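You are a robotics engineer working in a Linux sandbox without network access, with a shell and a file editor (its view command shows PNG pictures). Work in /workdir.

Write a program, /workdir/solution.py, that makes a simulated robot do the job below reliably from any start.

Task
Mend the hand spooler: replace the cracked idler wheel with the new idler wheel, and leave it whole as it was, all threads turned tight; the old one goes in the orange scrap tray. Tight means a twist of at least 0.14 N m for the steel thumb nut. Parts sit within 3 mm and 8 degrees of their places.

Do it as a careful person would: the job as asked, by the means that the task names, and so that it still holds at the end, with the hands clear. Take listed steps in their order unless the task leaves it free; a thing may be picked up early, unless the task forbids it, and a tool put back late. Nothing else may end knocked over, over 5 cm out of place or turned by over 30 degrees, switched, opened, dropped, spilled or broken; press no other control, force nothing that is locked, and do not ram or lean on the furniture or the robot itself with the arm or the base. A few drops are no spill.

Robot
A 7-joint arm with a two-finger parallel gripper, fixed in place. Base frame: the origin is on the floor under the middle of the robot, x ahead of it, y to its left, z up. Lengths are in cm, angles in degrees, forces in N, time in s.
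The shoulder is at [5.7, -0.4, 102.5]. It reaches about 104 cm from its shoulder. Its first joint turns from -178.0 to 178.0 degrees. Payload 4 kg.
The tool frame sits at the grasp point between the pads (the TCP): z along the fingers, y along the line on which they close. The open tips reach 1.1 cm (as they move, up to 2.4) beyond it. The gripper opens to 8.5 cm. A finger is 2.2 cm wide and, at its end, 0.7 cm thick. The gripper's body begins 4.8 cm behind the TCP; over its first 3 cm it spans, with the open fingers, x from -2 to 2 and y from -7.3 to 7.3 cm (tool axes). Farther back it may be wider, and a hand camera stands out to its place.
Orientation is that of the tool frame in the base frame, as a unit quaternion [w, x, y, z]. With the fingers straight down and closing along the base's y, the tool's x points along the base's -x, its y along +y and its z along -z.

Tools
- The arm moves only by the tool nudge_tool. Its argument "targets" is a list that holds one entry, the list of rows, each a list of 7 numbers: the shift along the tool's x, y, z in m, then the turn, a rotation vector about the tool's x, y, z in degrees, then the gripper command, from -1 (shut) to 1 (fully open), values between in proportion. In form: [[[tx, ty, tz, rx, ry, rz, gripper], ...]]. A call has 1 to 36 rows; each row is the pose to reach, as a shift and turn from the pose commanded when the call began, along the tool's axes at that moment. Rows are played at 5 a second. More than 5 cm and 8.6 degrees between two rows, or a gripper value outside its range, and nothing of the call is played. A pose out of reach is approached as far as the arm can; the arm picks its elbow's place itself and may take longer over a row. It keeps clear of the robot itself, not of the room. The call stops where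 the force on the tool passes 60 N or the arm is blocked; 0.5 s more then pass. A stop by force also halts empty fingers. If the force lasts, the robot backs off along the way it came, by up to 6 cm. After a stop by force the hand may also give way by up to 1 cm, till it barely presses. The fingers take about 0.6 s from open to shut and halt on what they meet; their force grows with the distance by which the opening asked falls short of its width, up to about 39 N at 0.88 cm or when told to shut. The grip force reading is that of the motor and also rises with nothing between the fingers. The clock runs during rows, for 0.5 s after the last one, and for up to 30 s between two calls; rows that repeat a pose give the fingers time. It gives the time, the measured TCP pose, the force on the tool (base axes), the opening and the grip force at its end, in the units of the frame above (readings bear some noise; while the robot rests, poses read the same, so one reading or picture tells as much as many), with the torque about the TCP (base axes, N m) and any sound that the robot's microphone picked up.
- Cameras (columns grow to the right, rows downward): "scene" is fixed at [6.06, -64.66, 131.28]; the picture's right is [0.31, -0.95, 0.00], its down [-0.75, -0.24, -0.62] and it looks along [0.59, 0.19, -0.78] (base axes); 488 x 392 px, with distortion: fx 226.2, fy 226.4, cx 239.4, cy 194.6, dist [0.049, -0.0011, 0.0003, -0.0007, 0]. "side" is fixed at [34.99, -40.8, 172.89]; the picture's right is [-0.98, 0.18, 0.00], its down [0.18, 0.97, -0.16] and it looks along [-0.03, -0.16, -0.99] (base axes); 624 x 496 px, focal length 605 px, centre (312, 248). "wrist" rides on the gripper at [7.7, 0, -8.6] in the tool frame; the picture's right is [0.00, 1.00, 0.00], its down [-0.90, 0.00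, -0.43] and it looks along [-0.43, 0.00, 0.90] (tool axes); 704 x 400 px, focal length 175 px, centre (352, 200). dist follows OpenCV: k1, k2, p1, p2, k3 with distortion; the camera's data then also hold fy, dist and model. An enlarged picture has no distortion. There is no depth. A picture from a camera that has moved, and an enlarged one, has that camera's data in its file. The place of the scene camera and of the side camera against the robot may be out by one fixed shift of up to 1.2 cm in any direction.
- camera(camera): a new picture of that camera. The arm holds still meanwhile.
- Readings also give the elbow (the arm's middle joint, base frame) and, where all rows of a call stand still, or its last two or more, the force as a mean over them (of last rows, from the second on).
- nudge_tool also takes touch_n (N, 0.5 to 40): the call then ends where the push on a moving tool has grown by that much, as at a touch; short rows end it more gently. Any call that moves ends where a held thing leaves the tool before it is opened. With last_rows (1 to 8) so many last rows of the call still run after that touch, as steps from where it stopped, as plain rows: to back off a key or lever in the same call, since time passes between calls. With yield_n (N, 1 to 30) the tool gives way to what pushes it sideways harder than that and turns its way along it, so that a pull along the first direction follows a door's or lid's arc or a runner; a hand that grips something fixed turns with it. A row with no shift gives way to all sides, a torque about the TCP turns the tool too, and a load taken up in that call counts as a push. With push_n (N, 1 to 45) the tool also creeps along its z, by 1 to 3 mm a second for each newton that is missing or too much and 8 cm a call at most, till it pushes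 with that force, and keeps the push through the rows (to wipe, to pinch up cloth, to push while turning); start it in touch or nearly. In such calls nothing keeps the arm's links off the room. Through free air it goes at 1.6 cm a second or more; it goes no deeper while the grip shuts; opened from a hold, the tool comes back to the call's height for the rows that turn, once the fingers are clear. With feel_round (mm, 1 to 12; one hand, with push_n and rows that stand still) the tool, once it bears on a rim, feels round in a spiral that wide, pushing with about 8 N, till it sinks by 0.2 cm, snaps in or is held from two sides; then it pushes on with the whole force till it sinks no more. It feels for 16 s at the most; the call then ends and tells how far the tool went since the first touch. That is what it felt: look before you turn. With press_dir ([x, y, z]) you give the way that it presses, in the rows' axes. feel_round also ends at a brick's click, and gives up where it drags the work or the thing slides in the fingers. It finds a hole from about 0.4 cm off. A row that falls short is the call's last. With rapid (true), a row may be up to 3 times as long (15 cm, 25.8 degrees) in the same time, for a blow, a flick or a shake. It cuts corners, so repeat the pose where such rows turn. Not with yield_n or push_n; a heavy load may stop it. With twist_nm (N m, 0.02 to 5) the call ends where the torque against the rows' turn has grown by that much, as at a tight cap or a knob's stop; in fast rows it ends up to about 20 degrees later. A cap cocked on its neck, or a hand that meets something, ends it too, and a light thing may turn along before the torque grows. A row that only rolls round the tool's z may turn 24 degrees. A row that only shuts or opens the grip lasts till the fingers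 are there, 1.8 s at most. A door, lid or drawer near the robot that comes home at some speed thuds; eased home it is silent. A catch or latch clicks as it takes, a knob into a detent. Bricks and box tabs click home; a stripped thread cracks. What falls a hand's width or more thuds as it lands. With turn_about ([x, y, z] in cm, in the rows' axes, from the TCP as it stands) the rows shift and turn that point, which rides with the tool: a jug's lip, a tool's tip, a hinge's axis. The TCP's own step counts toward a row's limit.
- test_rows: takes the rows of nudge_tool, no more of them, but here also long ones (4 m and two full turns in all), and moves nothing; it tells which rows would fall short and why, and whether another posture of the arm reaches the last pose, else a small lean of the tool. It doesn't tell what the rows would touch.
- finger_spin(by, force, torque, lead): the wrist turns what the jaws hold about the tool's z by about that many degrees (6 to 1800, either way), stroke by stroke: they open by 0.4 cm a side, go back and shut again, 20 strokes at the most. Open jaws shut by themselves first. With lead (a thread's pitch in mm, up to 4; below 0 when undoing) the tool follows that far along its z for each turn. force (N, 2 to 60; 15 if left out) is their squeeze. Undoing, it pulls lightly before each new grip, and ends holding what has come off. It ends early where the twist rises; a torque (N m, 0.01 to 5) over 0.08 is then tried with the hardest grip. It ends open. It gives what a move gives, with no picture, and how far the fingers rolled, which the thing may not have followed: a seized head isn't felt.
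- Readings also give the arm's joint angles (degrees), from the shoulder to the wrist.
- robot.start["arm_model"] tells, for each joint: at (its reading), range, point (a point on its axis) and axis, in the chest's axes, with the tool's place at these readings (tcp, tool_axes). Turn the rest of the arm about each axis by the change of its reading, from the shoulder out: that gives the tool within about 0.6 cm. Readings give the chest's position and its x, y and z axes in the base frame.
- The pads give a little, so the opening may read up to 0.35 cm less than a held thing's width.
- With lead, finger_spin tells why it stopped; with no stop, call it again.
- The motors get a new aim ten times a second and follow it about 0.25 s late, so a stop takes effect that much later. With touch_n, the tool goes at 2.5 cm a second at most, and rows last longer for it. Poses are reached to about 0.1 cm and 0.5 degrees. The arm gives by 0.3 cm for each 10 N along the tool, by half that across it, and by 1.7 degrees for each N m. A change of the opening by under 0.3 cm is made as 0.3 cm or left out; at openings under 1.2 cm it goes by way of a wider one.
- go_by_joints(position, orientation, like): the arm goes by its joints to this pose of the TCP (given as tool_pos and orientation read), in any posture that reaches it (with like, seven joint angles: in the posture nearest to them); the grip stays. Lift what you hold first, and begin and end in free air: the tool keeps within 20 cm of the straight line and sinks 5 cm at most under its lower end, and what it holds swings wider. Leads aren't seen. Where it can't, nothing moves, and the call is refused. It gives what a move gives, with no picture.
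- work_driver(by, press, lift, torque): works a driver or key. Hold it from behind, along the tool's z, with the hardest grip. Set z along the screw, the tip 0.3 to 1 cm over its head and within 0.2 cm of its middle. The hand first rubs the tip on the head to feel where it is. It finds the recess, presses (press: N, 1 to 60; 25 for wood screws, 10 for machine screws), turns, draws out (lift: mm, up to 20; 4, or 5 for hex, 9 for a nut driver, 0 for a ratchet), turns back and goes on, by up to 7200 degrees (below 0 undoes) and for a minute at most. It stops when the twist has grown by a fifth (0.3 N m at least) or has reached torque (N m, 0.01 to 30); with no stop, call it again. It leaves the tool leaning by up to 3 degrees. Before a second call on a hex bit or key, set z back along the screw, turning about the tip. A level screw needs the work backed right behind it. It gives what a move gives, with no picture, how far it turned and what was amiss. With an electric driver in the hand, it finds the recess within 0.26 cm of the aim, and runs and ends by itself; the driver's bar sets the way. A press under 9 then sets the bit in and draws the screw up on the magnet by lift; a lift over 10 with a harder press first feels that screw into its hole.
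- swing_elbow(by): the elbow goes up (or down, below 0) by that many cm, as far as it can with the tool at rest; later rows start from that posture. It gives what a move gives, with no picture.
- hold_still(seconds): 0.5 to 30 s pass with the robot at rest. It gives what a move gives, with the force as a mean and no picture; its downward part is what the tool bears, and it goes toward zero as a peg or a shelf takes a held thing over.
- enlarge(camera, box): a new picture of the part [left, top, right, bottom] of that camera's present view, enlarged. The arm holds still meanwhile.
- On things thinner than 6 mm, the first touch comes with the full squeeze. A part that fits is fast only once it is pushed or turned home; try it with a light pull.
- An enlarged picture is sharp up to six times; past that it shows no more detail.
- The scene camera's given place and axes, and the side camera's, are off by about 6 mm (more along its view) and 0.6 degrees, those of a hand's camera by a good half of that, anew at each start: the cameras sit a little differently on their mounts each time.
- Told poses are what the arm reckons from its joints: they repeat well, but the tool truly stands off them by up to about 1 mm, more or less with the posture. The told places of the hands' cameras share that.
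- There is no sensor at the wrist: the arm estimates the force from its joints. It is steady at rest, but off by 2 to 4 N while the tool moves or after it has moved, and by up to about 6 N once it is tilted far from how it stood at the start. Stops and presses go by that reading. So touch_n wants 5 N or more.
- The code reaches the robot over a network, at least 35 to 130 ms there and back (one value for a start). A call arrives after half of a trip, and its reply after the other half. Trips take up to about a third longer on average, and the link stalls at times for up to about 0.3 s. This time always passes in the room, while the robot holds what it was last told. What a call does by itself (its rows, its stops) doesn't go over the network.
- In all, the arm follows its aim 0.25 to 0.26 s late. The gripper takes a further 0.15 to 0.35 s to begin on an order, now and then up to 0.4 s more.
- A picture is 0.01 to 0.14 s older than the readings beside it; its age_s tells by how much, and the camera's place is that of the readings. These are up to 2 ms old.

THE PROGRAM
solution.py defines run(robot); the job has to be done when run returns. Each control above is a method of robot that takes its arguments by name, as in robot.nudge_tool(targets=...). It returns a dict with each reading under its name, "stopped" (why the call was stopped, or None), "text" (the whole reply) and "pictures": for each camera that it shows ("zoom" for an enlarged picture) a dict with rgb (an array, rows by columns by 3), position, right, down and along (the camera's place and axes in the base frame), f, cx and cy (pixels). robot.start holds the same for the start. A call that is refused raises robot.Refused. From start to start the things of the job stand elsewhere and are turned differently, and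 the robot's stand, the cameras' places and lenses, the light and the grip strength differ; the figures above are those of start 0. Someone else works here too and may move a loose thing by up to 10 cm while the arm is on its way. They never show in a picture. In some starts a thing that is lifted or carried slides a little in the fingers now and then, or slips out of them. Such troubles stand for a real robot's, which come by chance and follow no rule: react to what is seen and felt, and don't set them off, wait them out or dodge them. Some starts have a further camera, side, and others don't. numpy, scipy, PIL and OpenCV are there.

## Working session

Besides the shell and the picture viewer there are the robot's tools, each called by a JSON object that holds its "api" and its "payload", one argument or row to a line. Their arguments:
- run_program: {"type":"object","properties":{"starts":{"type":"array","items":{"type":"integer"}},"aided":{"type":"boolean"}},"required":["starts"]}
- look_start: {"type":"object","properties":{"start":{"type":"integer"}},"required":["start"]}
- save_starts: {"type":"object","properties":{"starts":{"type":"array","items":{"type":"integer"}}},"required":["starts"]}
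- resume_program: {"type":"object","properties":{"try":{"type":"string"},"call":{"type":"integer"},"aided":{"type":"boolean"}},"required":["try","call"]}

Start 0 reads:
clock: 0.0
tool_pos: [39.52, -29.02, 98.14]
orientation: [0.0, 0.0, 1.0, 0.0]
force: [0.0, 0.0, 0.1]
moment: [0.01, 0.0, 0.0]
grip_width: 8.52
finger_force: 0.1
joint angles: [-34.3, 21.6, 9.6, 92.0, -3.8, 66.8, -135.3]
elbow: [18.58, -9.2, 141.6]
chest position: [0.01, 0.02, 102.47]
chest axes: [[1.0, 0.0, 0.0], [0.0, 1.0, 0.0], [0.0, 0.0, 1.0]]
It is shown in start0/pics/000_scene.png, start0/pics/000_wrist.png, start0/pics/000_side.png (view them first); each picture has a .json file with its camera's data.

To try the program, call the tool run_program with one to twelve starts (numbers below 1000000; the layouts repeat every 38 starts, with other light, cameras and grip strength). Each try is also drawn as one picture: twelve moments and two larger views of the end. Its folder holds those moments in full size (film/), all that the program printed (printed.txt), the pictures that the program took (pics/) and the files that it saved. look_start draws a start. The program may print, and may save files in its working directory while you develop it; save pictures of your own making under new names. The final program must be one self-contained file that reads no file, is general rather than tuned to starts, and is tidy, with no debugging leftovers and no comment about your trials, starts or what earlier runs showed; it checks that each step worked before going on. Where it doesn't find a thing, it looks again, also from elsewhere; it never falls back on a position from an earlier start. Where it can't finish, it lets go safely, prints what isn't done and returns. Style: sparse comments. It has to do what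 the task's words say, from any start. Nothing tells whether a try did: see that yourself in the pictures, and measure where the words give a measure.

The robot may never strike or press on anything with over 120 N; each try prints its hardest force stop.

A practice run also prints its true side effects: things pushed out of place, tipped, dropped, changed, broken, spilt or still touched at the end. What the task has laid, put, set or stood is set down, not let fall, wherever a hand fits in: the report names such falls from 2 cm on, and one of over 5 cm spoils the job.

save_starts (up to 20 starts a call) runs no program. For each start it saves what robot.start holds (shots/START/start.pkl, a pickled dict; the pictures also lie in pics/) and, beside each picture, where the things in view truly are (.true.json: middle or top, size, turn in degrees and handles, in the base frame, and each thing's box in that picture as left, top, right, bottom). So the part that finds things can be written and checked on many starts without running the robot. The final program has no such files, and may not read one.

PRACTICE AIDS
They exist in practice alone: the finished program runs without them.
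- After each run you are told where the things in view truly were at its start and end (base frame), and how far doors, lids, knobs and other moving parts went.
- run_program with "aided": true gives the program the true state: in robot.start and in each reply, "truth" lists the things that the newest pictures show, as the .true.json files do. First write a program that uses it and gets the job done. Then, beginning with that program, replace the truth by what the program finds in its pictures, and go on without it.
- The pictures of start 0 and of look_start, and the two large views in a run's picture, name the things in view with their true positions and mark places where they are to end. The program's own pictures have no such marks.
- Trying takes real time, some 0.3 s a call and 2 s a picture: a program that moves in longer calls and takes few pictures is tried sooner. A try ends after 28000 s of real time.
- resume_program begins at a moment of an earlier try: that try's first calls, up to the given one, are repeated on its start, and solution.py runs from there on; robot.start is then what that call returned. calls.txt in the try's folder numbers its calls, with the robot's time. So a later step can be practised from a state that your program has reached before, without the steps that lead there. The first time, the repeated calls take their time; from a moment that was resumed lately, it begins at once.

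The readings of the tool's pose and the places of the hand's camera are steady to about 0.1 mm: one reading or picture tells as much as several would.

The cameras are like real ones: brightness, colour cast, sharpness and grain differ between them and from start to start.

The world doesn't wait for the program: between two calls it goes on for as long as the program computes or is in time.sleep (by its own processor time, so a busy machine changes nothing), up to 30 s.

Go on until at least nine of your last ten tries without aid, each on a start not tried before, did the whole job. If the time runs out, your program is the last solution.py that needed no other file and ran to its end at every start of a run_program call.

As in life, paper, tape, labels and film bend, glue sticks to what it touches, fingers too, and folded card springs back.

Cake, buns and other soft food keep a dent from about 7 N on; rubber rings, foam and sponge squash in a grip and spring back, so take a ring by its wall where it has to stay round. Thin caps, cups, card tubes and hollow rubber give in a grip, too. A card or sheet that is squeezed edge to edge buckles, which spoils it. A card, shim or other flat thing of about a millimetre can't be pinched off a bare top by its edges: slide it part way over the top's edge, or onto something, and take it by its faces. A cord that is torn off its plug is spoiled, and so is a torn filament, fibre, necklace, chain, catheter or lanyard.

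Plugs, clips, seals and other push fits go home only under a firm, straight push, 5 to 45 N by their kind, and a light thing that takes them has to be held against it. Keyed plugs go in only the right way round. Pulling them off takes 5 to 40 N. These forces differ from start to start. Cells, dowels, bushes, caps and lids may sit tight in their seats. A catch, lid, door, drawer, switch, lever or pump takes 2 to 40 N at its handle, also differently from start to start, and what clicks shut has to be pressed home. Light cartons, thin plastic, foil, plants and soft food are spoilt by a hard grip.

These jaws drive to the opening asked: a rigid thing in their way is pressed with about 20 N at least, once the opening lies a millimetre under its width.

```bash
cd /workdir; ls -laR . | head -50; cat start0/pics/*.json; nproc; free -g
```

```text
.:
total 16
drwxr-xr-x  4 agent agent 4096 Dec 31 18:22 .
drwxr-xr-x 22 root  root  4096 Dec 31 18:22 ..
drwxr-xr-x  2 agent agent 4096 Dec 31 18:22 pics
drwxr-xr-x  3 agent agent 4096 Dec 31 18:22 start0

./pics:
total 8
drwxr-xr-x 2 agent agent 4096 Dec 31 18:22 .
drwxr-xr-x 4 agent agent 4096 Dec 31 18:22 ..

./start0:
total 12
drwxr-xr-x 3 agent agent 4096 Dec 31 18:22 .
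drwxr-xr-x 4 agent agent 4096 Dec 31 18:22 ..
drwxr-xr-x 2 agent agent 4096 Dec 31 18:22 pics

./start0/pics:
total 1064
drwxr-xr-x 2 agent agent   4096 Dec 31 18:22 .
drwxr-xr-x 3 agent agent   4096 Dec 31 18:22 ..
-rw-r--r-- 1 agent agent    268 Jan  1  1970 000_scene.json
-rw-r--r-- 1 agent agent 265769 Jan  1  1970 000_scene.png
-rw-r--r-- 1 agent agent    196 Jan  1  1970 000_side.json
-rw-r--r-- 1 agent agent 435069 Jan  1  1970 000_side.png
-rw-r--r-- 1 agent agent    196 Jan  1  1970 000_wrist.json
-rw-r--r-- 1 agent agent 361622 Jan  1  1970 000_wrist.png
{"position": [6.06, -64.66, 131.28], "right": [0.3061, -0.952, 0.0], "down": [-0.7464, -0.24, -0.6207], "along": [0.5909, 0.19, -0.7841], "f": 226.2, "cx": 239.4, "cy": 194.6, "fy": 226.4, "dist": [0.049, -0.0011, 0.0003, -0.0007, 0], "model": "radial", "age_s": 0.02}{"position": [34.99, -40.8, 172.89], "right": [-0.9829, 0.1842, 0.0], "down": [0.1818, 0.9705, -0.1584], "along": [-0.0292, -0.1557, -0.9874], "f": 604.6, "cx": 312.0, "cy": 248.0, "age_s": 0.018}{"position": [31.83, -29.04, 106.84], "right": [0.0005, 1.0, -0.0003], "down": [0.9031, -0.0003, 0.4295], "along": [0.4295, -0.0005, -0.9031], "f": 175.0, "cx": 352.0, "cy": 200.0, "age_s": 0.042}2
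               total        used        free      shared  buff/cache   available
Mem:               3           0           3           0           0           3
Swap:              0           0           0
```

View /workdir/start0/pics/000_scene.png

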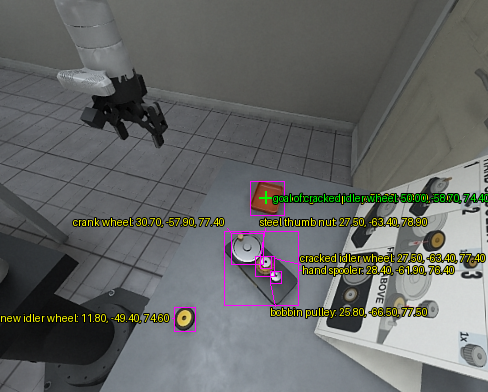

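View /workdir/start0/pics/000_wrist.png

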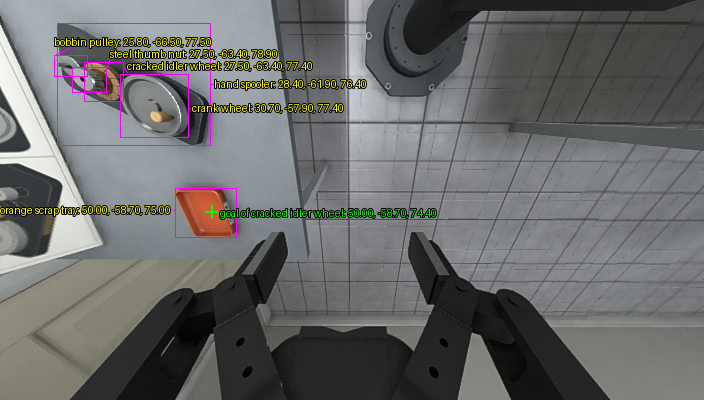

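View /workdir/start0/pics/000_side.png

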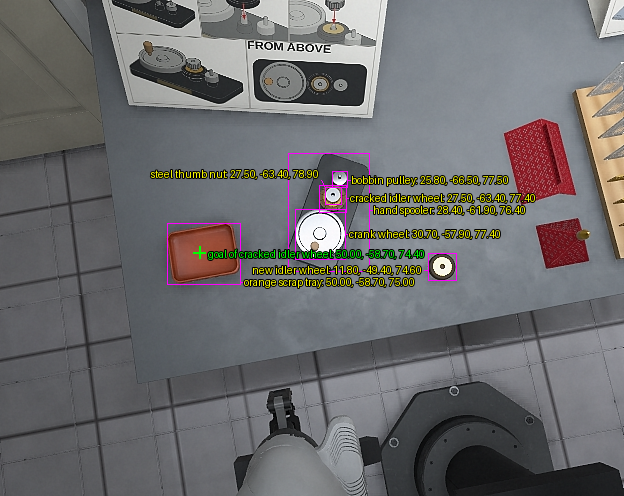

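{"api": "save_starts", "payload": {
  "starts": [0,1,2,3,4,5,6,7,8,9,10,11,12,13,14,15,16,17,18,19]
}}

```text
shots/0: start.pkl, pics/000_scene.true.json, pics/000_wrist.true.json, pics/000_side.true.json
shots/1: start.pkl, pics/000_scene.true.json, pics/000_wrist.true.json, pics/000_side.true.json
shots/2: start.pkl, pics/000_scene.true.json, pics/000_wrist.true.json, pics/000_side.true.json
shots/3: start.pkl, pics/000_scene.true.json, pics/000_wrist.true.json, pics/000_side.true.json
shots/4: start.pkl, pics/000_scene.true.json, pics/000_wrist.true.json, pics/000_side.true.json
shots/5: start.pkl, pics/000_scene.true.json, pics/000_wrist.true.json, pics/000_side.true.json
shots/6: start.pkl, pics/000_scene.true.json, pics/000_wrist.true.json, pics/000_side.true.json
shots/7: start.pkl, pics/000_scene.true.json, pics/000_wrist.true.json, pics/000_side.true.json
shots/8: start.pkl, pics/000_scene.true.json, pics/000_wrist.true.json, pics/000_side.true.json
shots/9: start.pkl, pics/000_scene.true.json, pics/000_wrist.true.json, pics/000_side.true.json
shots/10: start.pkl, pics/000_scene.true.json, pics/000_wrist.true.json, pics/000_side.true.json
shots/11: start.pkl, pics/000_scene.true.json, pics/000_wrist.true.json, pics/000_side.true.json
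shots/12: start.pkl, pics/000_scene.true.json, pics/000_wrist.true.json, pics/000_side.true.json
shots/13: start.pkl, pics/000_scene.true.json, pics/000_wrist.true.json, pics/000_side.true.json
shots/14: start.pkl, pics/000_scene.true.json, pics/000_wrist.true.json, pics/000_side.true.json
shots/15: start.pkl, pics/000_scene.true.json, pics/000_wrist.true.json, pics/000_side.true.json
shots/16: start.pkl, pics/000_scene.true.json, pics/000_wrist.true.json, pics/000_side.true.json
shots/17: start.pkl, pics/000_scene.true.json, pics/000_wrist.true.json, pics/000_side.true.json
shots/18: start.pkl, pics/000_scene.true.json, pics/000_wrist.true.json, pics/000_side.true.json
shots/19: start.pkl, pics/000_scene.true.json, pics/000_wrist.true.json, pics/000_side.true.json
```

```bash
cd /workdir; ls -R shots/0; cat shots/0/pics/000_side.true.json; echo; python3 -c "
import pickle
d=pickle.load(open('shots/0/start.pkl','rb'))
for k,v in d.items():
    if k=='pictures':
        for c,p in v.items(): print(c,{a:(b if a!='rgb' else b.shape) for a,b in p.items()})
    else: print(k,v)
"; python3 -V; python3 -c "import cv2,scipy,numpy;print(cv2.__version__,scipy.__version__,numpy.__version__)"; pip list 2>/dev/null
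```

```text
shots/0:
pics
start.pkl

shots/0/pics:
000_scene.json
000_scene.png
000_scene.true.json
000_side.json
000_side.png
000_side.true.json
000_wrist.json
000_wrist.png
000_wrist.true.json
{"time_s": 0.0, "things": [{"name": "hand spooler", "centre": [28.4, -61.9, 76.4], "size": [19.0, 8.5, 4.7], "yaw": -120.0, "tilt": 0, "foot_top_z": [74.0, 78.7], "box": [288, 153, 369, 271]}, {"name": "new idler wheel", "centre": [11.8, -49.4, 74.6], "size": [4.4, 4.4, 1.2], "yaw": -13.0, "tilt": 0, "foot_top_z": [74.0, 75.2], "box": [428, 253, 456, 280]}, {"name": "steel thumb nut", "centre": [27.5, -63.4, 78.9], "size": [2.5, 2.5, 1.7], "yaw": -120.0, "tilt": 0, "foot_top_z": [78.1, 79.8], "box": [325, 187, 341, 204]}, {"name": "cracked idler wheel", "centre": [27.5, -63.4, 77.4], "size": [4.4, 4.4, 1.2], "yaw": -120.0, "tilt": 0, "foot_top_z": [76.8, 78.0], "box": [319, 185, 346, 212]}, {"name": "tray", "top": [50.0, -58.7, 74.4], "size": [9.8, 7.2], "yaw": 180.0}, {"name": "crank wheel", "centre": [30.7, -57.9, 77.4], "moves": "turns", "axis": [0.0, 0.0, 1.0], "pivot": [30.6, -58.0, 76.8], "now": 0.0, "shut_open": [0.0, 360.0], "box": [295, 209, 345, 259]}, {"name": "orange scrap tray", "centre": [50.0, -58.7, 75.0], "size": [11.0, 8.5, 2.0], "yaw": 180.0, "tilt": 0, "foot_top_z": [74.0, 76.0], "box": [167, 223, 240, 284]}, {"name": "bobbin pulley", "centre": [25.8, -66.5, 77.5], "moves": "turns", "axis": [0.0, 0.0, 1.0], "pivot": [25.8, -66.5, 76.8], "now": 0.0, "shut_open": [0.0, 360.0], "box": [332, 171, 347, 187]}]}
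stopped None
text clock: 0.0
tool_pos: [39.52, -29.02, 98.14]
orientation: [0.0, 0.0, 1.0, 0.0]
force: [0.0, 0.0, 0.1]
moment: [0.01, 0.0, 0.0]
grip_width: 8.52
finger_force: 0.1
joint angles: [-34.3, 21.6, 9.6, 92.0, -3.8, 66.8, -135.3]
elbow: [18.58, -9.2, 141.6]
chest position: [0.01, 0.02, 102.47]
chest axes: [[1.0, 0.0, 0.0], [0.0, 1.0, 0.0], [0.0, 0.0, 1.0]]
clock 0.0
tool_pos [39.52, -29.02, 98.14]
orientation [0.0, 0.0, 1.0, 0.0]
force [0.0, 0.0, 0.1]
moment [0.01, 0.0, 0.0]
grip_width 8.52
finger_force 0.1
joint angles [-34.3, 21.6, 9.6, 92.0, -3.8, 66.8, -135.3]
elbow [18.58, -9.2, 141.6]
chest position [0.01, 0.02, 102.47]
chest axes [[1.0, 0.0, 0.0], [0.0, 1.0, 0.0], [0.0, 0.0, 1.0]]
scene {'position': array([  6.06, -64.66, 131.28]), 'right': array([ 0.3061, -0.952 ,  0.    ]), 'down': array([-0.7464, -0.24  , -0.6207]), 'along': array([ 0.5909,  0.19  , -0.7841]), 'f': 226.2, 'cx': 239.4, 'cy': 194.6, 'fy': 226.4, 'dist': array([ 0.049 , -0.0011,  0.0003, -0.0007,  0.    ]), 'model': 'radial', 'age_s': 0.02, 'rgb': (392, 488, 3)}
wrist {'position': array([ 31.83, -29.04, 106.84]), 'right': array([ 5.e-04,  1.e+00, -3.e-04]), 'down': array([ 9.031e-01, -3.000e-04,  4.295e-01]), 'along': array([ 4.295e-01, -5.000e-04, -9.031e-01]), 'f': 175.0, 'cx': 352.0, 'cy': 200.0, 'age_s': 0.042, 'rgb': (400, 704, 3)}
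side {'position': array([ 34.99, -40.8 , 172.89]), 'right': array([-0.9829,  0.1842,  0.    ]), 'down': array([ 0.1818,  0.9705, -0.1584]), 'along': array([-0.0292, -0.1557, -0.9874]), 'f': 604.6, 'cx': 312.0, 'cy': 248.0, 'age_s': 0.018, 'rgb': (496, 624, 3)}
arm_model {'at': [-34.27, 21.56, 9.6, 92.04, -3.83, 66.77, -135.3], 'range': [[-175.0, 175.0], [-126.0, 126.0], [-175.0, 175.0], [2.0, 145.0], [-175.0, 175.0], [-117.0, 117.0], [-175.0, 175.0]], 'point': [[6.0, 0.0, -12.84], [5.7, -0.44, 0.0], [11.73, -5.32, 19.57], [18.55, -9.21, 39.09], [32.59, -22.22, 30.81], [39.52, -29.06, 26.63], [39.52, -29.03, 9.88]], 'axis': [[0.0, 0.0, 1.0], [0.563, 0.8264, 0.0], [-0.3037, 0.2069, -0.93], [0.6833, 0.7275, -0.0613], [-0.6527, 0.6463, 0.3953], [0.7036, 0.7106, 0.0], [0.0007, -0.0007, 1.0]], 'slides': [False, False, False, False, False, False, False], 'tcp': [39.51, -29.02, -4.32], 'tool_axes': [[-1.0, 0.0003, 0.0007], [0.0003, 1.0, 0.0007], [-0.0007, 0.0007, -1.0]]}
Python 3.13.15
4.12.0 1.16.1 2.3.5
```

{"api": "save_starts", "payload": {
  "starts": [20,21,22,23,24,25,26,27]
}}

```text
shots/20: start.pkl, pics/000_scene.true.json, pics/000_wrist.true.json, pics/000_side.true.json
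shots/21: start.pkl, pics/000_scene.true.json, pics/000_wrist.true.json, pics/000_side.true.json
shots/22: start.pkl, pics/000_scene.true.json, pics/000_wrist.true.json, pics/000_side.true.json
shots/23: start.pkl, pics/000_scene.true.json, pics/000_wrist.true.json, pics/000_side.true.json
shots/24: start.pkl, pics/000_scene.true.json, pics/000_wrist.true.json, pics/000_side.true.json
shots/25: start.pkl, pics/000_scene.true.json, pics/000_wrist.true.json, pics/000_side.true.json
shots/26: start.pkl, pics/000_scene.true.json, pics/000_wrist.true.json, pics/000_side.true.json
shots/27: start.pkl, pics/000_scene.true.json, pics/000_wrist.true.json, pics/000_side.true.json
```

```bash
cd /workdir; cat > tab.py <<'E'
import pickle,json,glob,os,sys
import numpy as np
for s in sorted(int(x) for x in os.listdir('shots')):
    d=pickle.load(open(f'shots/{s}/start.pkl','rb'))
    T={}
    for f in glob.glob(f'shots/{s}/pics/*.true.json'):
        for t in json.load(open(f))['things']: T[t['name']]=t
    print(s,d['tool_pos'],d['orientation'],d['grip_width'],d['chest position'],{c:(p['rgb'].shape[:2],p['f'],list(p['position'])) for c,p in d['pictures'].items()}.__repr__().replace('np.float64',''))
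    for n,t in sorted(T.items()):
        print('     ',n,t.get('centre',t.get('top')),t.get('size'),t.get('yaw'),t.get('foot_top_z'),t.get('pivot',''))
E
python3 tab.py | head -150
```

```text
0 [39.52, -29.02, 98.14] [0.0, 0.0, 1.0, 0.0] 8.52 [0.01, 0.02, 102.47] {'scene': ((392, 488), 226.2, [(6.06), (-64.66), (131.28)]), 'wrist': ((400, 704), 175.0, [(31.83), (-29.04), (106.84)]), 'side': ((496, 624), 604.6, [(34.99), (-40.8), (172.89)])}
      bobbin pulley [25.8, -66.5, 77.5] None None None [25.8, -66.5, 76.8]
      cracked idler wheel [27.5, -63.4, 77.4] [4.4, 4.4, 1.2] -120.0 [76.8, 78.0] 
      crank wheel [30.7, -57.9, 77.4] None None None [30.6, -58.0, 76.8]
      hand spooler [28.4, -61.9, 76.4] [19.0, 8.5, 4.7] -120.0 [74.0, 78.7] 
      new idler wheel [11.8, -49.4, 74.6] [4.4, 4.4, 1.2] -13.0 [74.0, 75.2] 
      orange scrap tray [50.0, -58.7, 75.0] [11.0, 8.5, 2.0] 180.0 [74.0, 76.0] 
      steel thumb nut [27.5, -63.4, 78.9] [2.5, 2.5, 1.7] -120.0 [78.1, 79.8] 
      tray [50.0, -58.7, 74.4] [9.8, 7.2] 180.0 None 
1 [18.04, -42.27, 104.79] [0.0, 0.0, 1.0, 0.001] 8.52 [-0.01, -0.01, 102.48] {'scene': ((392, 488), 227.1, [(38.96), (-64.95), (147.23)]), 'wrist': ((400, 704), 175.0, [(10.32), (-42.26), (113.44)]), 'side': ((496, 624), 681.4, [(-10.33), (-41.02), (165.53)])}
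      bobbin pulley [6.5, -59.6, 77.5] None None None [6.5, -59.6, 76.8]
      cracked idler wheel [9.6, -58.0, 77.4] [4.4, 4.4, 1.2] -152.0 [76.8, 78.0] 
      crank wheel [15.3, -55.0, 77.4] None None None [15.1, -55.1, 76.8]
      hand spooler [11.2, -57.1, 76.4] [19.0, 8.5, 4.7] -152.0 [74.0, 78.7] 
      new idler wheel [12.3, -72.2, 74.6] [4.4, 4.4, 1.2] 48.0 [74.0, 75.2] 
      orange scrap tray [30.0, -63.7, 75.0] [11.0, 8.5, 2.0] 180.0 [74.0, 76.0] 
      steel thumb nut [9.6, -58.0, 78.9] [2.5, 2.5, 1.7] -152.0 [78.1, 79.8] 
      tray [30.0, -63.7, 74.4] [9.8, 7.2] 180.0 None 
2 [34.27, -24.16, 98.34] [0.0, 0.001, 1.0, 0.0] 8.5 [-0.0, 0.01, 102.47] {'scene': ((392, 488), 187.6, [(6.33), (49.16), (147.82)]), 'wrist': ((400, 704), 175.0, [(26.6), (-24.16), (107.06)]), 'side': ((496, 624), 504.2, [(59.67), (-21.9), (171.14)])}
      bobbin pulley [45.8, -31.8, 77.5] None None None [45.8, -31.8, 76.8]
      cracked idler wheel [48.8, -30.2, 77.4] [4.4, 4.4, 1.2] -152.0 [76.8, 78.0] 
      crank wheel [54.5, -27.2, 77.4] None None None [54.4, -27.3, 76.8]
      hand spooler [50.4, -29.4, 76.4] [19.0, 8.5, 4.7] -152.0 [74.0, 78.7] 
      lace roof [24.9, -58.1, 77.3] [12.8, 9.6, 6.6] -45.0 [74.0, 80.6] 
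      lace spire [14.6, -48.6, 78.9] [7.4, 7.4, 9.8] -135.0 [74.0, 83.8] 
      new idler wheel [41.6, -46.9, 74.6] [4.4, 4.4, 1.2] -128.0 [74.0, 75.2] 
      orange scrap tray [62.7, -13.2, 75.0] [11.0, 8.5, 2.0] -135.0 [74.0, 76.0] 
      steel thumb nut [48.8, -30.2, 78.9] [2.5, 2.5, 1.7] -152.0 [78.1, 79.8] 
      tray [62.7, -13.2, 74.4] [9.8, 7.2] -135.0 None 
3 [-3.77, -37.44, 105.43] [0.0, 0.0, 1.0, 0.0] 8.53 [-0.01, 0.02, 102.48] {'scene': ((392, 488), 193.7, [(40.32), (48.5), (147.76)]), 'wrist': ((400, 704), 175.0, [(-11.46), (-37.46), (114.11)]), 'side': ((496, 624), 484.8, [(11.46), (-20.76), (164.48)])}
      bobbin pulley [19.0, -45.6, 77.5] None None None [19.0, -45.6, 76.8]
      cracked idler wheel [21.1, -48.4, 77.4] [4.4, 4.4, 1.2] 127.0 [76.8, 78.0] 
      hand spooler [22.2, -49.9, 76.4] [19.0, 8.5, 4.7] 127.0 [74.0, 78.7] 
      lace fence [-21.0, -53.3, 76.8] [5.8, 0.2, 4.2] -180.0 [74.6, 78.9] 
      lace roof [-8.5, -58.7, 77.3] [12.8, 9.6, 6.6] -90.0 [74.0, 80.6] 
      lace spire [-9.0, -44.7, 78.9] [7.4, 7.4, 9.8] -180.0 [74.0, 83.8] 
      narrow panel holder [-21.0, -55.2, 74.9] [8.0, 29.6, 1.8] 180.0 [74.0, 75.8] 
      new idler wheel [2.2, -43.1, 74.6] [4.4, 4.4, 1.2] 10.0 [74.0, 75.2] 
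      steel thumb nut [21.1, -48.4, 78.9] [2.5, 2.5, 1.7] 127.0 [78.1, 79.8] 
      tall lace wall [-21.0, -64.8, 81.1] [5.0, 0.2, 13.0] -180.0 [74.7, 87.6] 
      tray [50.0, -53.7, 74.4] [9.8, 7.2] -180.0 None 
4 [-3.45, -37.46, 107.42] [0.0, 0.0, 1.0, 0.0] 8.52 [0.0, -0.01, 102.5] {'scene': ((392, 488), 161.8, [(21.72), (-64.72), (146.94)]), 'wrist': ((400, 704), 175.0, [(-11.14), (-37.48), (116.1)]), 'side': ((496, 624), 558.2, [(25.52), (-40.89), (171.93)])}
      bobbin pulley [17.1, -58.3, 77.5] None None None [17.1, -58.3, 76.8]
      cracked idler wheel [20.2, -56.7, 77.4] [4.4, 4.4, 1.2] -152.0 [76.8, 78.0] 
      crank wheel [25.8, -53.7, 77.4] None None None [25.7, -53.7, 76.8]
      hand spooler [21.8, -55.8, 76.4] [19.0, 8.5, 4.7] -152.0 [74.0, 78.7] 
      lace fence [-31.0, -51.9, 76.8] [5.8, 0.2, 4.2] -180.0 [74.6, 78.9] 
      lace spire [-19.0, -54.7, 78.9] [7.4, 7.4, 9.8] 180.0 [74.0, 83.8] 
      new idler wheel [18.3, -71.6, 74.6] [4.4, 4.4, 1.2] -55.0 [74.0, 75.2] 
      steel thumb nut [20.2, -56.7, 78.9] [2.5, 2.5, 1.7] -152.0 [78.1, 79.8] 
      tray [40.0, -63.7, 74.4] [9.8, 7.2] 180.0 None 
5 [18.92, -42.98, 108.1] [0.0, 0.0, 1.0, 0.0] 8.5 [0.01, -0.02, 102.48] {'scene': ((392, 488), 248.5, [(5.61), (48.51), (131.9)]), 'wrist': ((400, 704), 175.0, [(11.25), (-43.0), (116.81)]), 'side': ((496, 624), 392.9, [(36.33), (-28.72), (176.24)])}
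      cracked idler wheel [58.8, -41.5, 77.4] [4.4, 4.4, 1.2] -115.0 [76.8, 78.0] 
      hand spooler [59.6, -39.8, 76.4] [19.0, 8.5, 4.7] -115.0 [74.0, 78.7] 
      lace fence [19.3, -70.2, 76.8] [5.8, 0.2, 4.2] -135.0 [74.6, 78.9] 
      lace roof [32.0, -65.2, 77.3] [12.8, 9.6, 6.6] -45.0 [74.0, 80.6] 
      lace spire [21.7, -55.6, 78.9] [7.4, 7.4, 9.8] -135.0 [74.0, 83.8] 
      narrow panel holder [20.6, -71.6, 74.9] [8.0, 29.6, 1.8] -135.0 [74.0, 75.8] 
      new idler wheel [30.1, -43.0, 74.6] [4.4, 4.4, 1.2] -21.0 [74.0, 75.2] 
      steel thumb nut [58.8, -41.5, 78.9] [2.5, 2.5, 1.7] -115.0 [78.1, 79.8] 
      tall lace wall [24.8, -75.7, 81.1] [5.0, 0.2, 13.0] -135.0 [74.7, 87.6] 
      tray [69.8, -20.3, 74.4] [9.8, 7.2] -135.0 None 
6 [31.42, -39.08, 98.99] [0.0, 0.0, 1.0, 0.0] 8.53 [0.02, 0.02, 102.48] {'scene': ((392, 488), 210.4, [(5.32), (-49.44), (147.02)]), 'wrist': ((400, 704), 175.0, [(23.73), (-39.04), (107.67)]), 'side': ((496, 624), 536.2, [(54.23), (-38.33), (161.16)])}
      bobbin pulley [20.2, -53.5, 77.5] None None None [20.2, -53.5, 76.8]
      cracked idler wheel [23.7, -53.2, 77.4] [4.4, 4.4, 1.2] -175.0 [76.8, 78.0] 
      crank wheel [30.0, -52.7, 77.4] None None None [29.9, -52.7, 76.8]
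      hand spooler [25.4, -53.1, 76.4] [19.0, 8.5, 4.7] -175.0 [74.0, 78.7] 
      hand spooler leaflet [15.9, -76.2, 87.3] [42.0, 19.3, 26.5] 166.0 [74.0, 100.5] 
      new idler wheel [4.8, -49.6, 74.6] [4.4, 4.4, 1.2] 83.0 [74.0, 75.2] 
      orange scrap tray [45.0, -53.7, 75.0] [11.0, 8.5, 2.0] 180.0 [74.0, 76.0] 
      steel thumb nut [23.7, -53.2, 78.9] [2.5, 2.5, 1.7] -175.0 [78.1, 79.8] 
      tray [45.0, -53.7, 74.4] [9.8, 7.2] 180.0 None 
7 [29.9, -34.93, 107.44] [0.0, 0.0, 1.0, 0.0] 8.5 [0.01, 0.01, 102.47] {'scene': ((392, 488), 215.2, [(5.87), (-49.74), (147.14)]), 'wrist': ((400, 704), 175.0, [(22.18), (-34.93), (116.14)]), 'side': ((496, 624), 573.6, [(24.46), (-43.51), (169.57)])}
      bobbin pulley [12.6, -56.5, 77.5] None None None [12.6, -56.5, 76.8]
      cracked idler wheel [16.0, -57.2, 77.4] [4.4, 4.4, 1.2] 168.0 [76.8, 78.0] 
      crank wheel [22.3, -58.5, 77.4] None None None [22.2, -58.5, 76.8]
      hand spooler [17.8, -57.6, 76.4] [19.0, 8.5, 4.7] 168.0 [74.0, 78.7] 
      new idler wheel [26.5, -75.5, 74.6] [4.4, 4.4, 1.2] -91.0 [74.0, 75.2] 
      orange scrap tray [35.0, -63.7, 75.0] [11.0, 8.5, 2.0] 180.0 [74.0, 76.0] 
      steel thumb nut [16.0, -57.2, 78.9] [2.5, 2.5, 1.7] 168.0 [78.1, 79.8] 
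      tray [35.0, -63.7, 74.4] [9.8, 7.2] 180.0 None 
8 [54.03, 5.53, 99.56] [0.0, 0.0, 1.0, 0.0] 8.51 [-0.02, -0.01, 102.48] {'scene': ((392, 488), 223.6, [(5.64), (-63.77), (131.55)]), 'wrist': ((400, 704), 175.0, [(46.39), (5.54), (108.23)]), 'side': ((496, 624), 465.7, [(42.56), (-25.78), (171.91)])}
      cracked idler wheel [63.2, -34.8, 77.4] [4.4, 4.4, 1.2] -106.0 [76.8, 78.0] 
      crank wheel [65.0, -28.7, 77.4] None None None [64.9, -28.8, 76.8]
      hand spooler [63.7, -33.1, 76.4] [19.0, 8.5, 4.7] -106.0 [74.0, 78.7] 
      new idler wheel [44.8, -51.9, 74.6] [4.4, 4.4, 1.2] -5.0 [74.0, 75.2] 
      orange scrap tray [76.9, -20.3, 75.0] [11.0, 8.5, 2.0] -135.0 [74.0, 76.0] 
      steel thumb nut [63.2, -34.8, 78.9] [2.5, 2.5, 1.7] -106.0 [78.1, 79.8] 
      tray [76.9, -20.3, 74.4] [9.8, 7.2] -135.0 None 
9 [15.51, -43.28, 107.12] [0.0, 0.0, 1.0, 0.0] 8.51 [0.0, -0.01, 102.47] {'scene': ((392, 488), 176.2, [(39.39), (-64.25), (131.18)]), 'wrist': ((400, 704), 175.0, [(7.82), (-43.29), (115.79)]), 'side': ((496, 624), 557.0, [(25.72), (-30.51), (166.06)])}
      bobbin pulley [18.1, -52.2, 77.5] None None None [18.1, -52.2, 76.8]
      cracked idler wheel [21.3, -50.8, 77.4] [4.4, 4.4, 1.2] -156.0 [76.8, 78.0] 
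      crank wheel [27.1, -48.3, 77.4] None None None [27.0, -48.3, 76.8]
      hand spooler [22.9, -50.1, 76.4] [19.0, 8.5, 4.7] -156.0 [74.0, 78.7] 
      new idler wheel [1.7, -50.8, 74.6] [4.4, 4.4, 1.2] 86.0 [74.0, 75.2] 
      orange scrap tray [25.6, -65.5, 75.0] [11.0, 8.5, 2.0] -100.0 [74.0, 76.0] 
      steel thumb nut [21.3, -50.8, 78.9] [2.5, 2.5, 1.7] -156.0 [78.1, 79.8] 
      tray [25.6, -65.5, 74.4] [9.8, 7.2] -100.0 None 
10 [50.77, -19.32, 103.38] [0.001, 0.0, 1.0, 0.0] 8.5 [-0.01, -0.01, 102.47] {'scene': ((392, 488), 213.9, [(22.35), (-48.96), (131.28)]), 'wrist': ((400, 704), 175.0, [(43.07), (-19.35), (112.07)]), 'side': ((496, 624), 610.3, [(11.99), (-26.63), (163.05)])}
      bobbin pulley [34.8, -31.7, 77.5] None None None [34.8, -31.7, 76.8]
      cracked idler wheel [37.0, -29.0, 77.4] [4.4, 4.4, 1.2] -129.0 [76.8, 78.0] 
      crank wheel [41.0, -24.0, 77.4] None None None [40.9, -24.1, 76.8]
      hand spooler [38.1, -27.6, 76.4] [19.0, 8.5, 4.7] -129.0 [74.0, 78.7] 
      hand spooler leaflet [56.6, -47.1, 87.3] [42.0, 19.3, 26.5] -131.0 [74.0, 100.5] 
      new idler wheel [28.5, -42.5, 74.6] [4.4, 4.4, 1.2] -168.0 [74.0, 75.2] 
      orange scrap tray [55.6, -13.2, 75.0] [11.0, 8.5, 2.0] -135.0 [74.0, 76.0] 
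      steel thumb nut [37.0, -29.0, 78.9] [2.5, 2.5, 1.7] -129.0 [78.1, 79.8] 
      tray [55.6, -13.2, 74.4] [9.8, 7.2] -135.0 None 
11 [0.96, -45.98, 105.14] [0.0, 0.0, 1.0, 0.0] 8.53 [-0.01, -0.0, 102.46] {'scene': ((392, 488), 188.9, [(22.2), (-64.85), (146.92)]), 'wrist': ((400, 704), 175.0, [(-6.73), (-46.02), (113.84)]), 'side': ((496, 624), 600.3, [(12.13), (-41.85), (166.75)])}
      cracked idler wheel [35.2, -48.9, 77.4] [4.4, 4.4, 1.2] -162.0 [76.8, 78.0] 
      hand spooler [36.9, -48.3, 76.4] [19.0, 8.5, 4.7] -162.0 [74.0, 78.7] 
      lace fence [-21.0, -53.3, 76.8] [5.8, 0.2, 4.2] -180.0 [74.6, 78.9] 
      lace roof [-8.5, -58.7, 77.3] [12.8, 9.6, 6.6] -90.0 [74.0, 80.6] 
      lace spire [-9.0, -44.7, 78.9] [7.4, 7.4, 9.8] 180.0 [74.0, 83.8] 
      narrow panel holder [-21.0, -55.2, 74.9] [8.0, 29.6, 1.8] 180.0 [74.0, 75.8] 
      new idler wheel [18.5, -50.0, 74.6] [4.4, 4.4, 1.2] 18.0 [74.0, 75.2] 
      steel thumb nut [35.2, -48.9, 78.9] [2.5, 2.5, 1.7] -162.0 [78.1, 79.8] 
      tall lace wall [-21.0, -68.6, 81.1] [5.0, 0.2, 13.0] -180.0 [74.7, 87.6] 
      tray [31.0, -63.6, 74.4] [9.8, 7.2] -158.0 None 
12 [-9.95, -36.31, 105.49] [0.0, 0.0, 1.0, 0.0] 8.51 [0.02, -0.0, 102.48] {'scene': ((392, 488), 192.5, [(39.15), (-64.88), (147.12)]), 'wrist': ((400, 704), 175.0, [(-17.64), (-36.29), (114.18)]), 'side': ((496, 624), 537.5, [(45.26), (-33.73), (172.76)])}
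      cracked idler wheel [19.3, -64.6, 77.4] [4.4, 4.4, 1.2] -152.0 [76.8, 78.0] 
      hand spooler [20.9, -63.7, 76.4] [19.0, 8.5, 4.7] -152.0 [74.0, 78.7] 
      lace fence [-26.0, -58.3, 76.8] [5.8, 0.2, 4.2] -180.0 [74.6, 78.9] 
      lace roof [-13.5, -63.7, 77.3] [12.8, 9.6, 6.6] -90.0 [74.0, 80.6] 
      lace spire [-14.0, -49.7, 78.9] [7.4, 7.4, 9.8] -180.0 [74.0, 83.8] 
      narrow panel holder [-26.0, -60.2, 74.9] [8.0, 29.6, 1.8] 180.0 [74.0, 75.8] 
      new idler wheel [13.8, -47.0, 74.6] [4.4, 4.4, 1.2] 72.0 [74.0, 75.2] 
      steel thumb nut [19.3, -64.6, 78.9] [2.5, 2.5, 1.7] -152.0 [78.1, 79.8] 
      tall lace wall [-26.0, -69.8, 81.1] [5.0, 0.2, 13.0] -180.0 [74.7, 87.6] 
      tray [45.0, -58.7, 74.4] [9.8, 7.2] -180.0 None 
13 [22.96, -39.81, 108.91] [0.0, 0.0, 1.0, 0.0] 8.51 [0.01, 0.0, 102.47] {'scene': ((392, 488), 186.3, [(40.48), (48.36), (148.17)]), 'wrist': ((400, 704), 175.0, [(15.25), (-39.82), (117.61)]), 'side': ((496, 624), 623.2, [(30.69), (-11.43), (165.38)])}
      bobbin pulley [38.3, -34.0, 77.5] None None None [38.3, -34.0, 76.8]
      cracked idler wheel [41.8, -34.1, 77.4] [4.4, 4.4, 1.2] 179.0 [76.8, 78.0] 
      crank wheel [48.2, -34.2, 77.4] None None None [48.0, -34.2, 76.8]
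      hand spooler [43.6, -34.1, 76.4] [19.0, 8.5, 4.7] 179.0 [74.0, 78.7] 
      lace fence [9.5, -67.5, 76.8] [5.8, 0.2, 4.2] -135.0 [74.6, 78.9] 
      lace roof [24.9, -65.2, 77.3] [12.8, 9.6, 6.6] -45.0 [74.0, 80.6] 
      lace spire [14.6, -55.6, 78.9] [7.4, 7.4, 9.8] -135.0 [74.0, 83.8] 
      new idler wheel [33.7, -52.6, 74.6] [4.4, 4.4, 1.2] 8.0 [74.0, 75.2] 
      steel thumb nut [41.8, -34.1, 78.9] [2.5, 2.5, 1.7] 179.0 [78.1, 79.8] 
      tall lace wall [15.0, -73.0, 81.1] [5.0, 0.2, 13.0] -135.0 [74.7, 87.6] 
      tray [62.7, -20.3, 74.4] [9.8, 7.2] -135.0 None 
14 [31.24, -33.72, 104.59] [0.0, 0.0, 1.0, 0.0] 8.53 [-0.01, -0.01, 102.48] {'scene': ((392, 488), 244.6, [(5.41), (63.61), (147.65)]), 'wrist': ((400, 704), 175.0, [(23.58), (-33.69), (113.28)]), 'side': ((496, 624), 603.2, [(28.62), (-54.35), (165.51)])}
      bobbin pulley [40.2, -50.4, 77.5] None None None [40.2, -50.4, 76.8]
      cracked idler wheel [42.4, -47.7, 77.4] [4.4, 4.4, 1.2] -129.0 [76.8, 78.0] 
      crank wheel [46.5, -42.7, 77.4] None None None [46.4, -42.8, 76.8]
      hand spooler [43.6, -46.3, 76.4] [19.0, 8.5, 4.7] -129.0 [74.0, 78.7] 
      hand spooler leaflet [60.5, -59.2, 87.3] [42.0, 19.3, 26.5] -130.0 [74.0, 100.5] 
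      lace roof [28.4, -68.7, 77.3] [12.8, 9.6, 6.6] -45.0 [74.0, 80.6] 
      lace spire [18.2, -59.2, 78.9] [7.4, 7.4, 9.8] -135.0 [74.0, 83.8] Traceback (most recent call last):
  File "/workdir/tab.py", line 10, in <module>
    print('     ',n,t.get('centre',t.get('top')),t.get('size'),t.get('yaw'),t.get('foot_top_z'),t.get('pivot',''))
    ~~~~~^^^^^^^^^^^^^^^^^^^^^^^^^^^^^^^^^^^^^^^^^^^^^^^^^^^^^^^^^^^^^^^^^^^^^^^^^^^^^^^^^^^^^^^^^^^^^^^^^^^^^^^^^
BrokenPipeError: [Errno 32] Broken pipe
```

```bash
cd /workdir; mkdir -p v; cat > mont.py <<'E'
import pickle,sys,cv2,numpy as np
cam=sys.argv[1]; ss=[int(x) for x in sys.argv[3:]]
ims=[]
for s in ss:
    d=pickle.load(open(f'shots/{s}/start.pkl','rb'))
    if cam not in d['pictures']: im=np.zeros((400,500,3),np.uint8)
    else: im=d['pictures'][cam]['rgb'][:,:,::-1].copy()
    k=min(500/im.shape[1],400/im.shape[0]); im=cv2.resize(im,None,fx=k,fy=k,interpolation=cv2.INTER_AREA)
    c=np.zeros((400,500,3),np.uint8); c[:im.shape[0],:im.shape[1]]=im[:400,:500]
    cv2.putText(c,str(s),(5,25),0,0.9,(0,255,255),2); ims.append(c)
while len(ims)%4: ims.append(np.zeros_like(ims[0]))
cv2.imwrite(sys.argv[2],np.vstack([np.hstack(ims[i:i+4]) for i in range(0,len(ims),4)]))
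E
python3 mont.py scene v/sc0.png 0 1 2 3 4 5 6 7 8 9 10 11; python3 mont.py side v/si0.png 0 1 2 3 4 5 6 7 8 9 10 11;  python3 mont.py wrist v/w0.png 0 1 2 3 4 5 6 7 8 9 10 11
```

```text
(no output)
```

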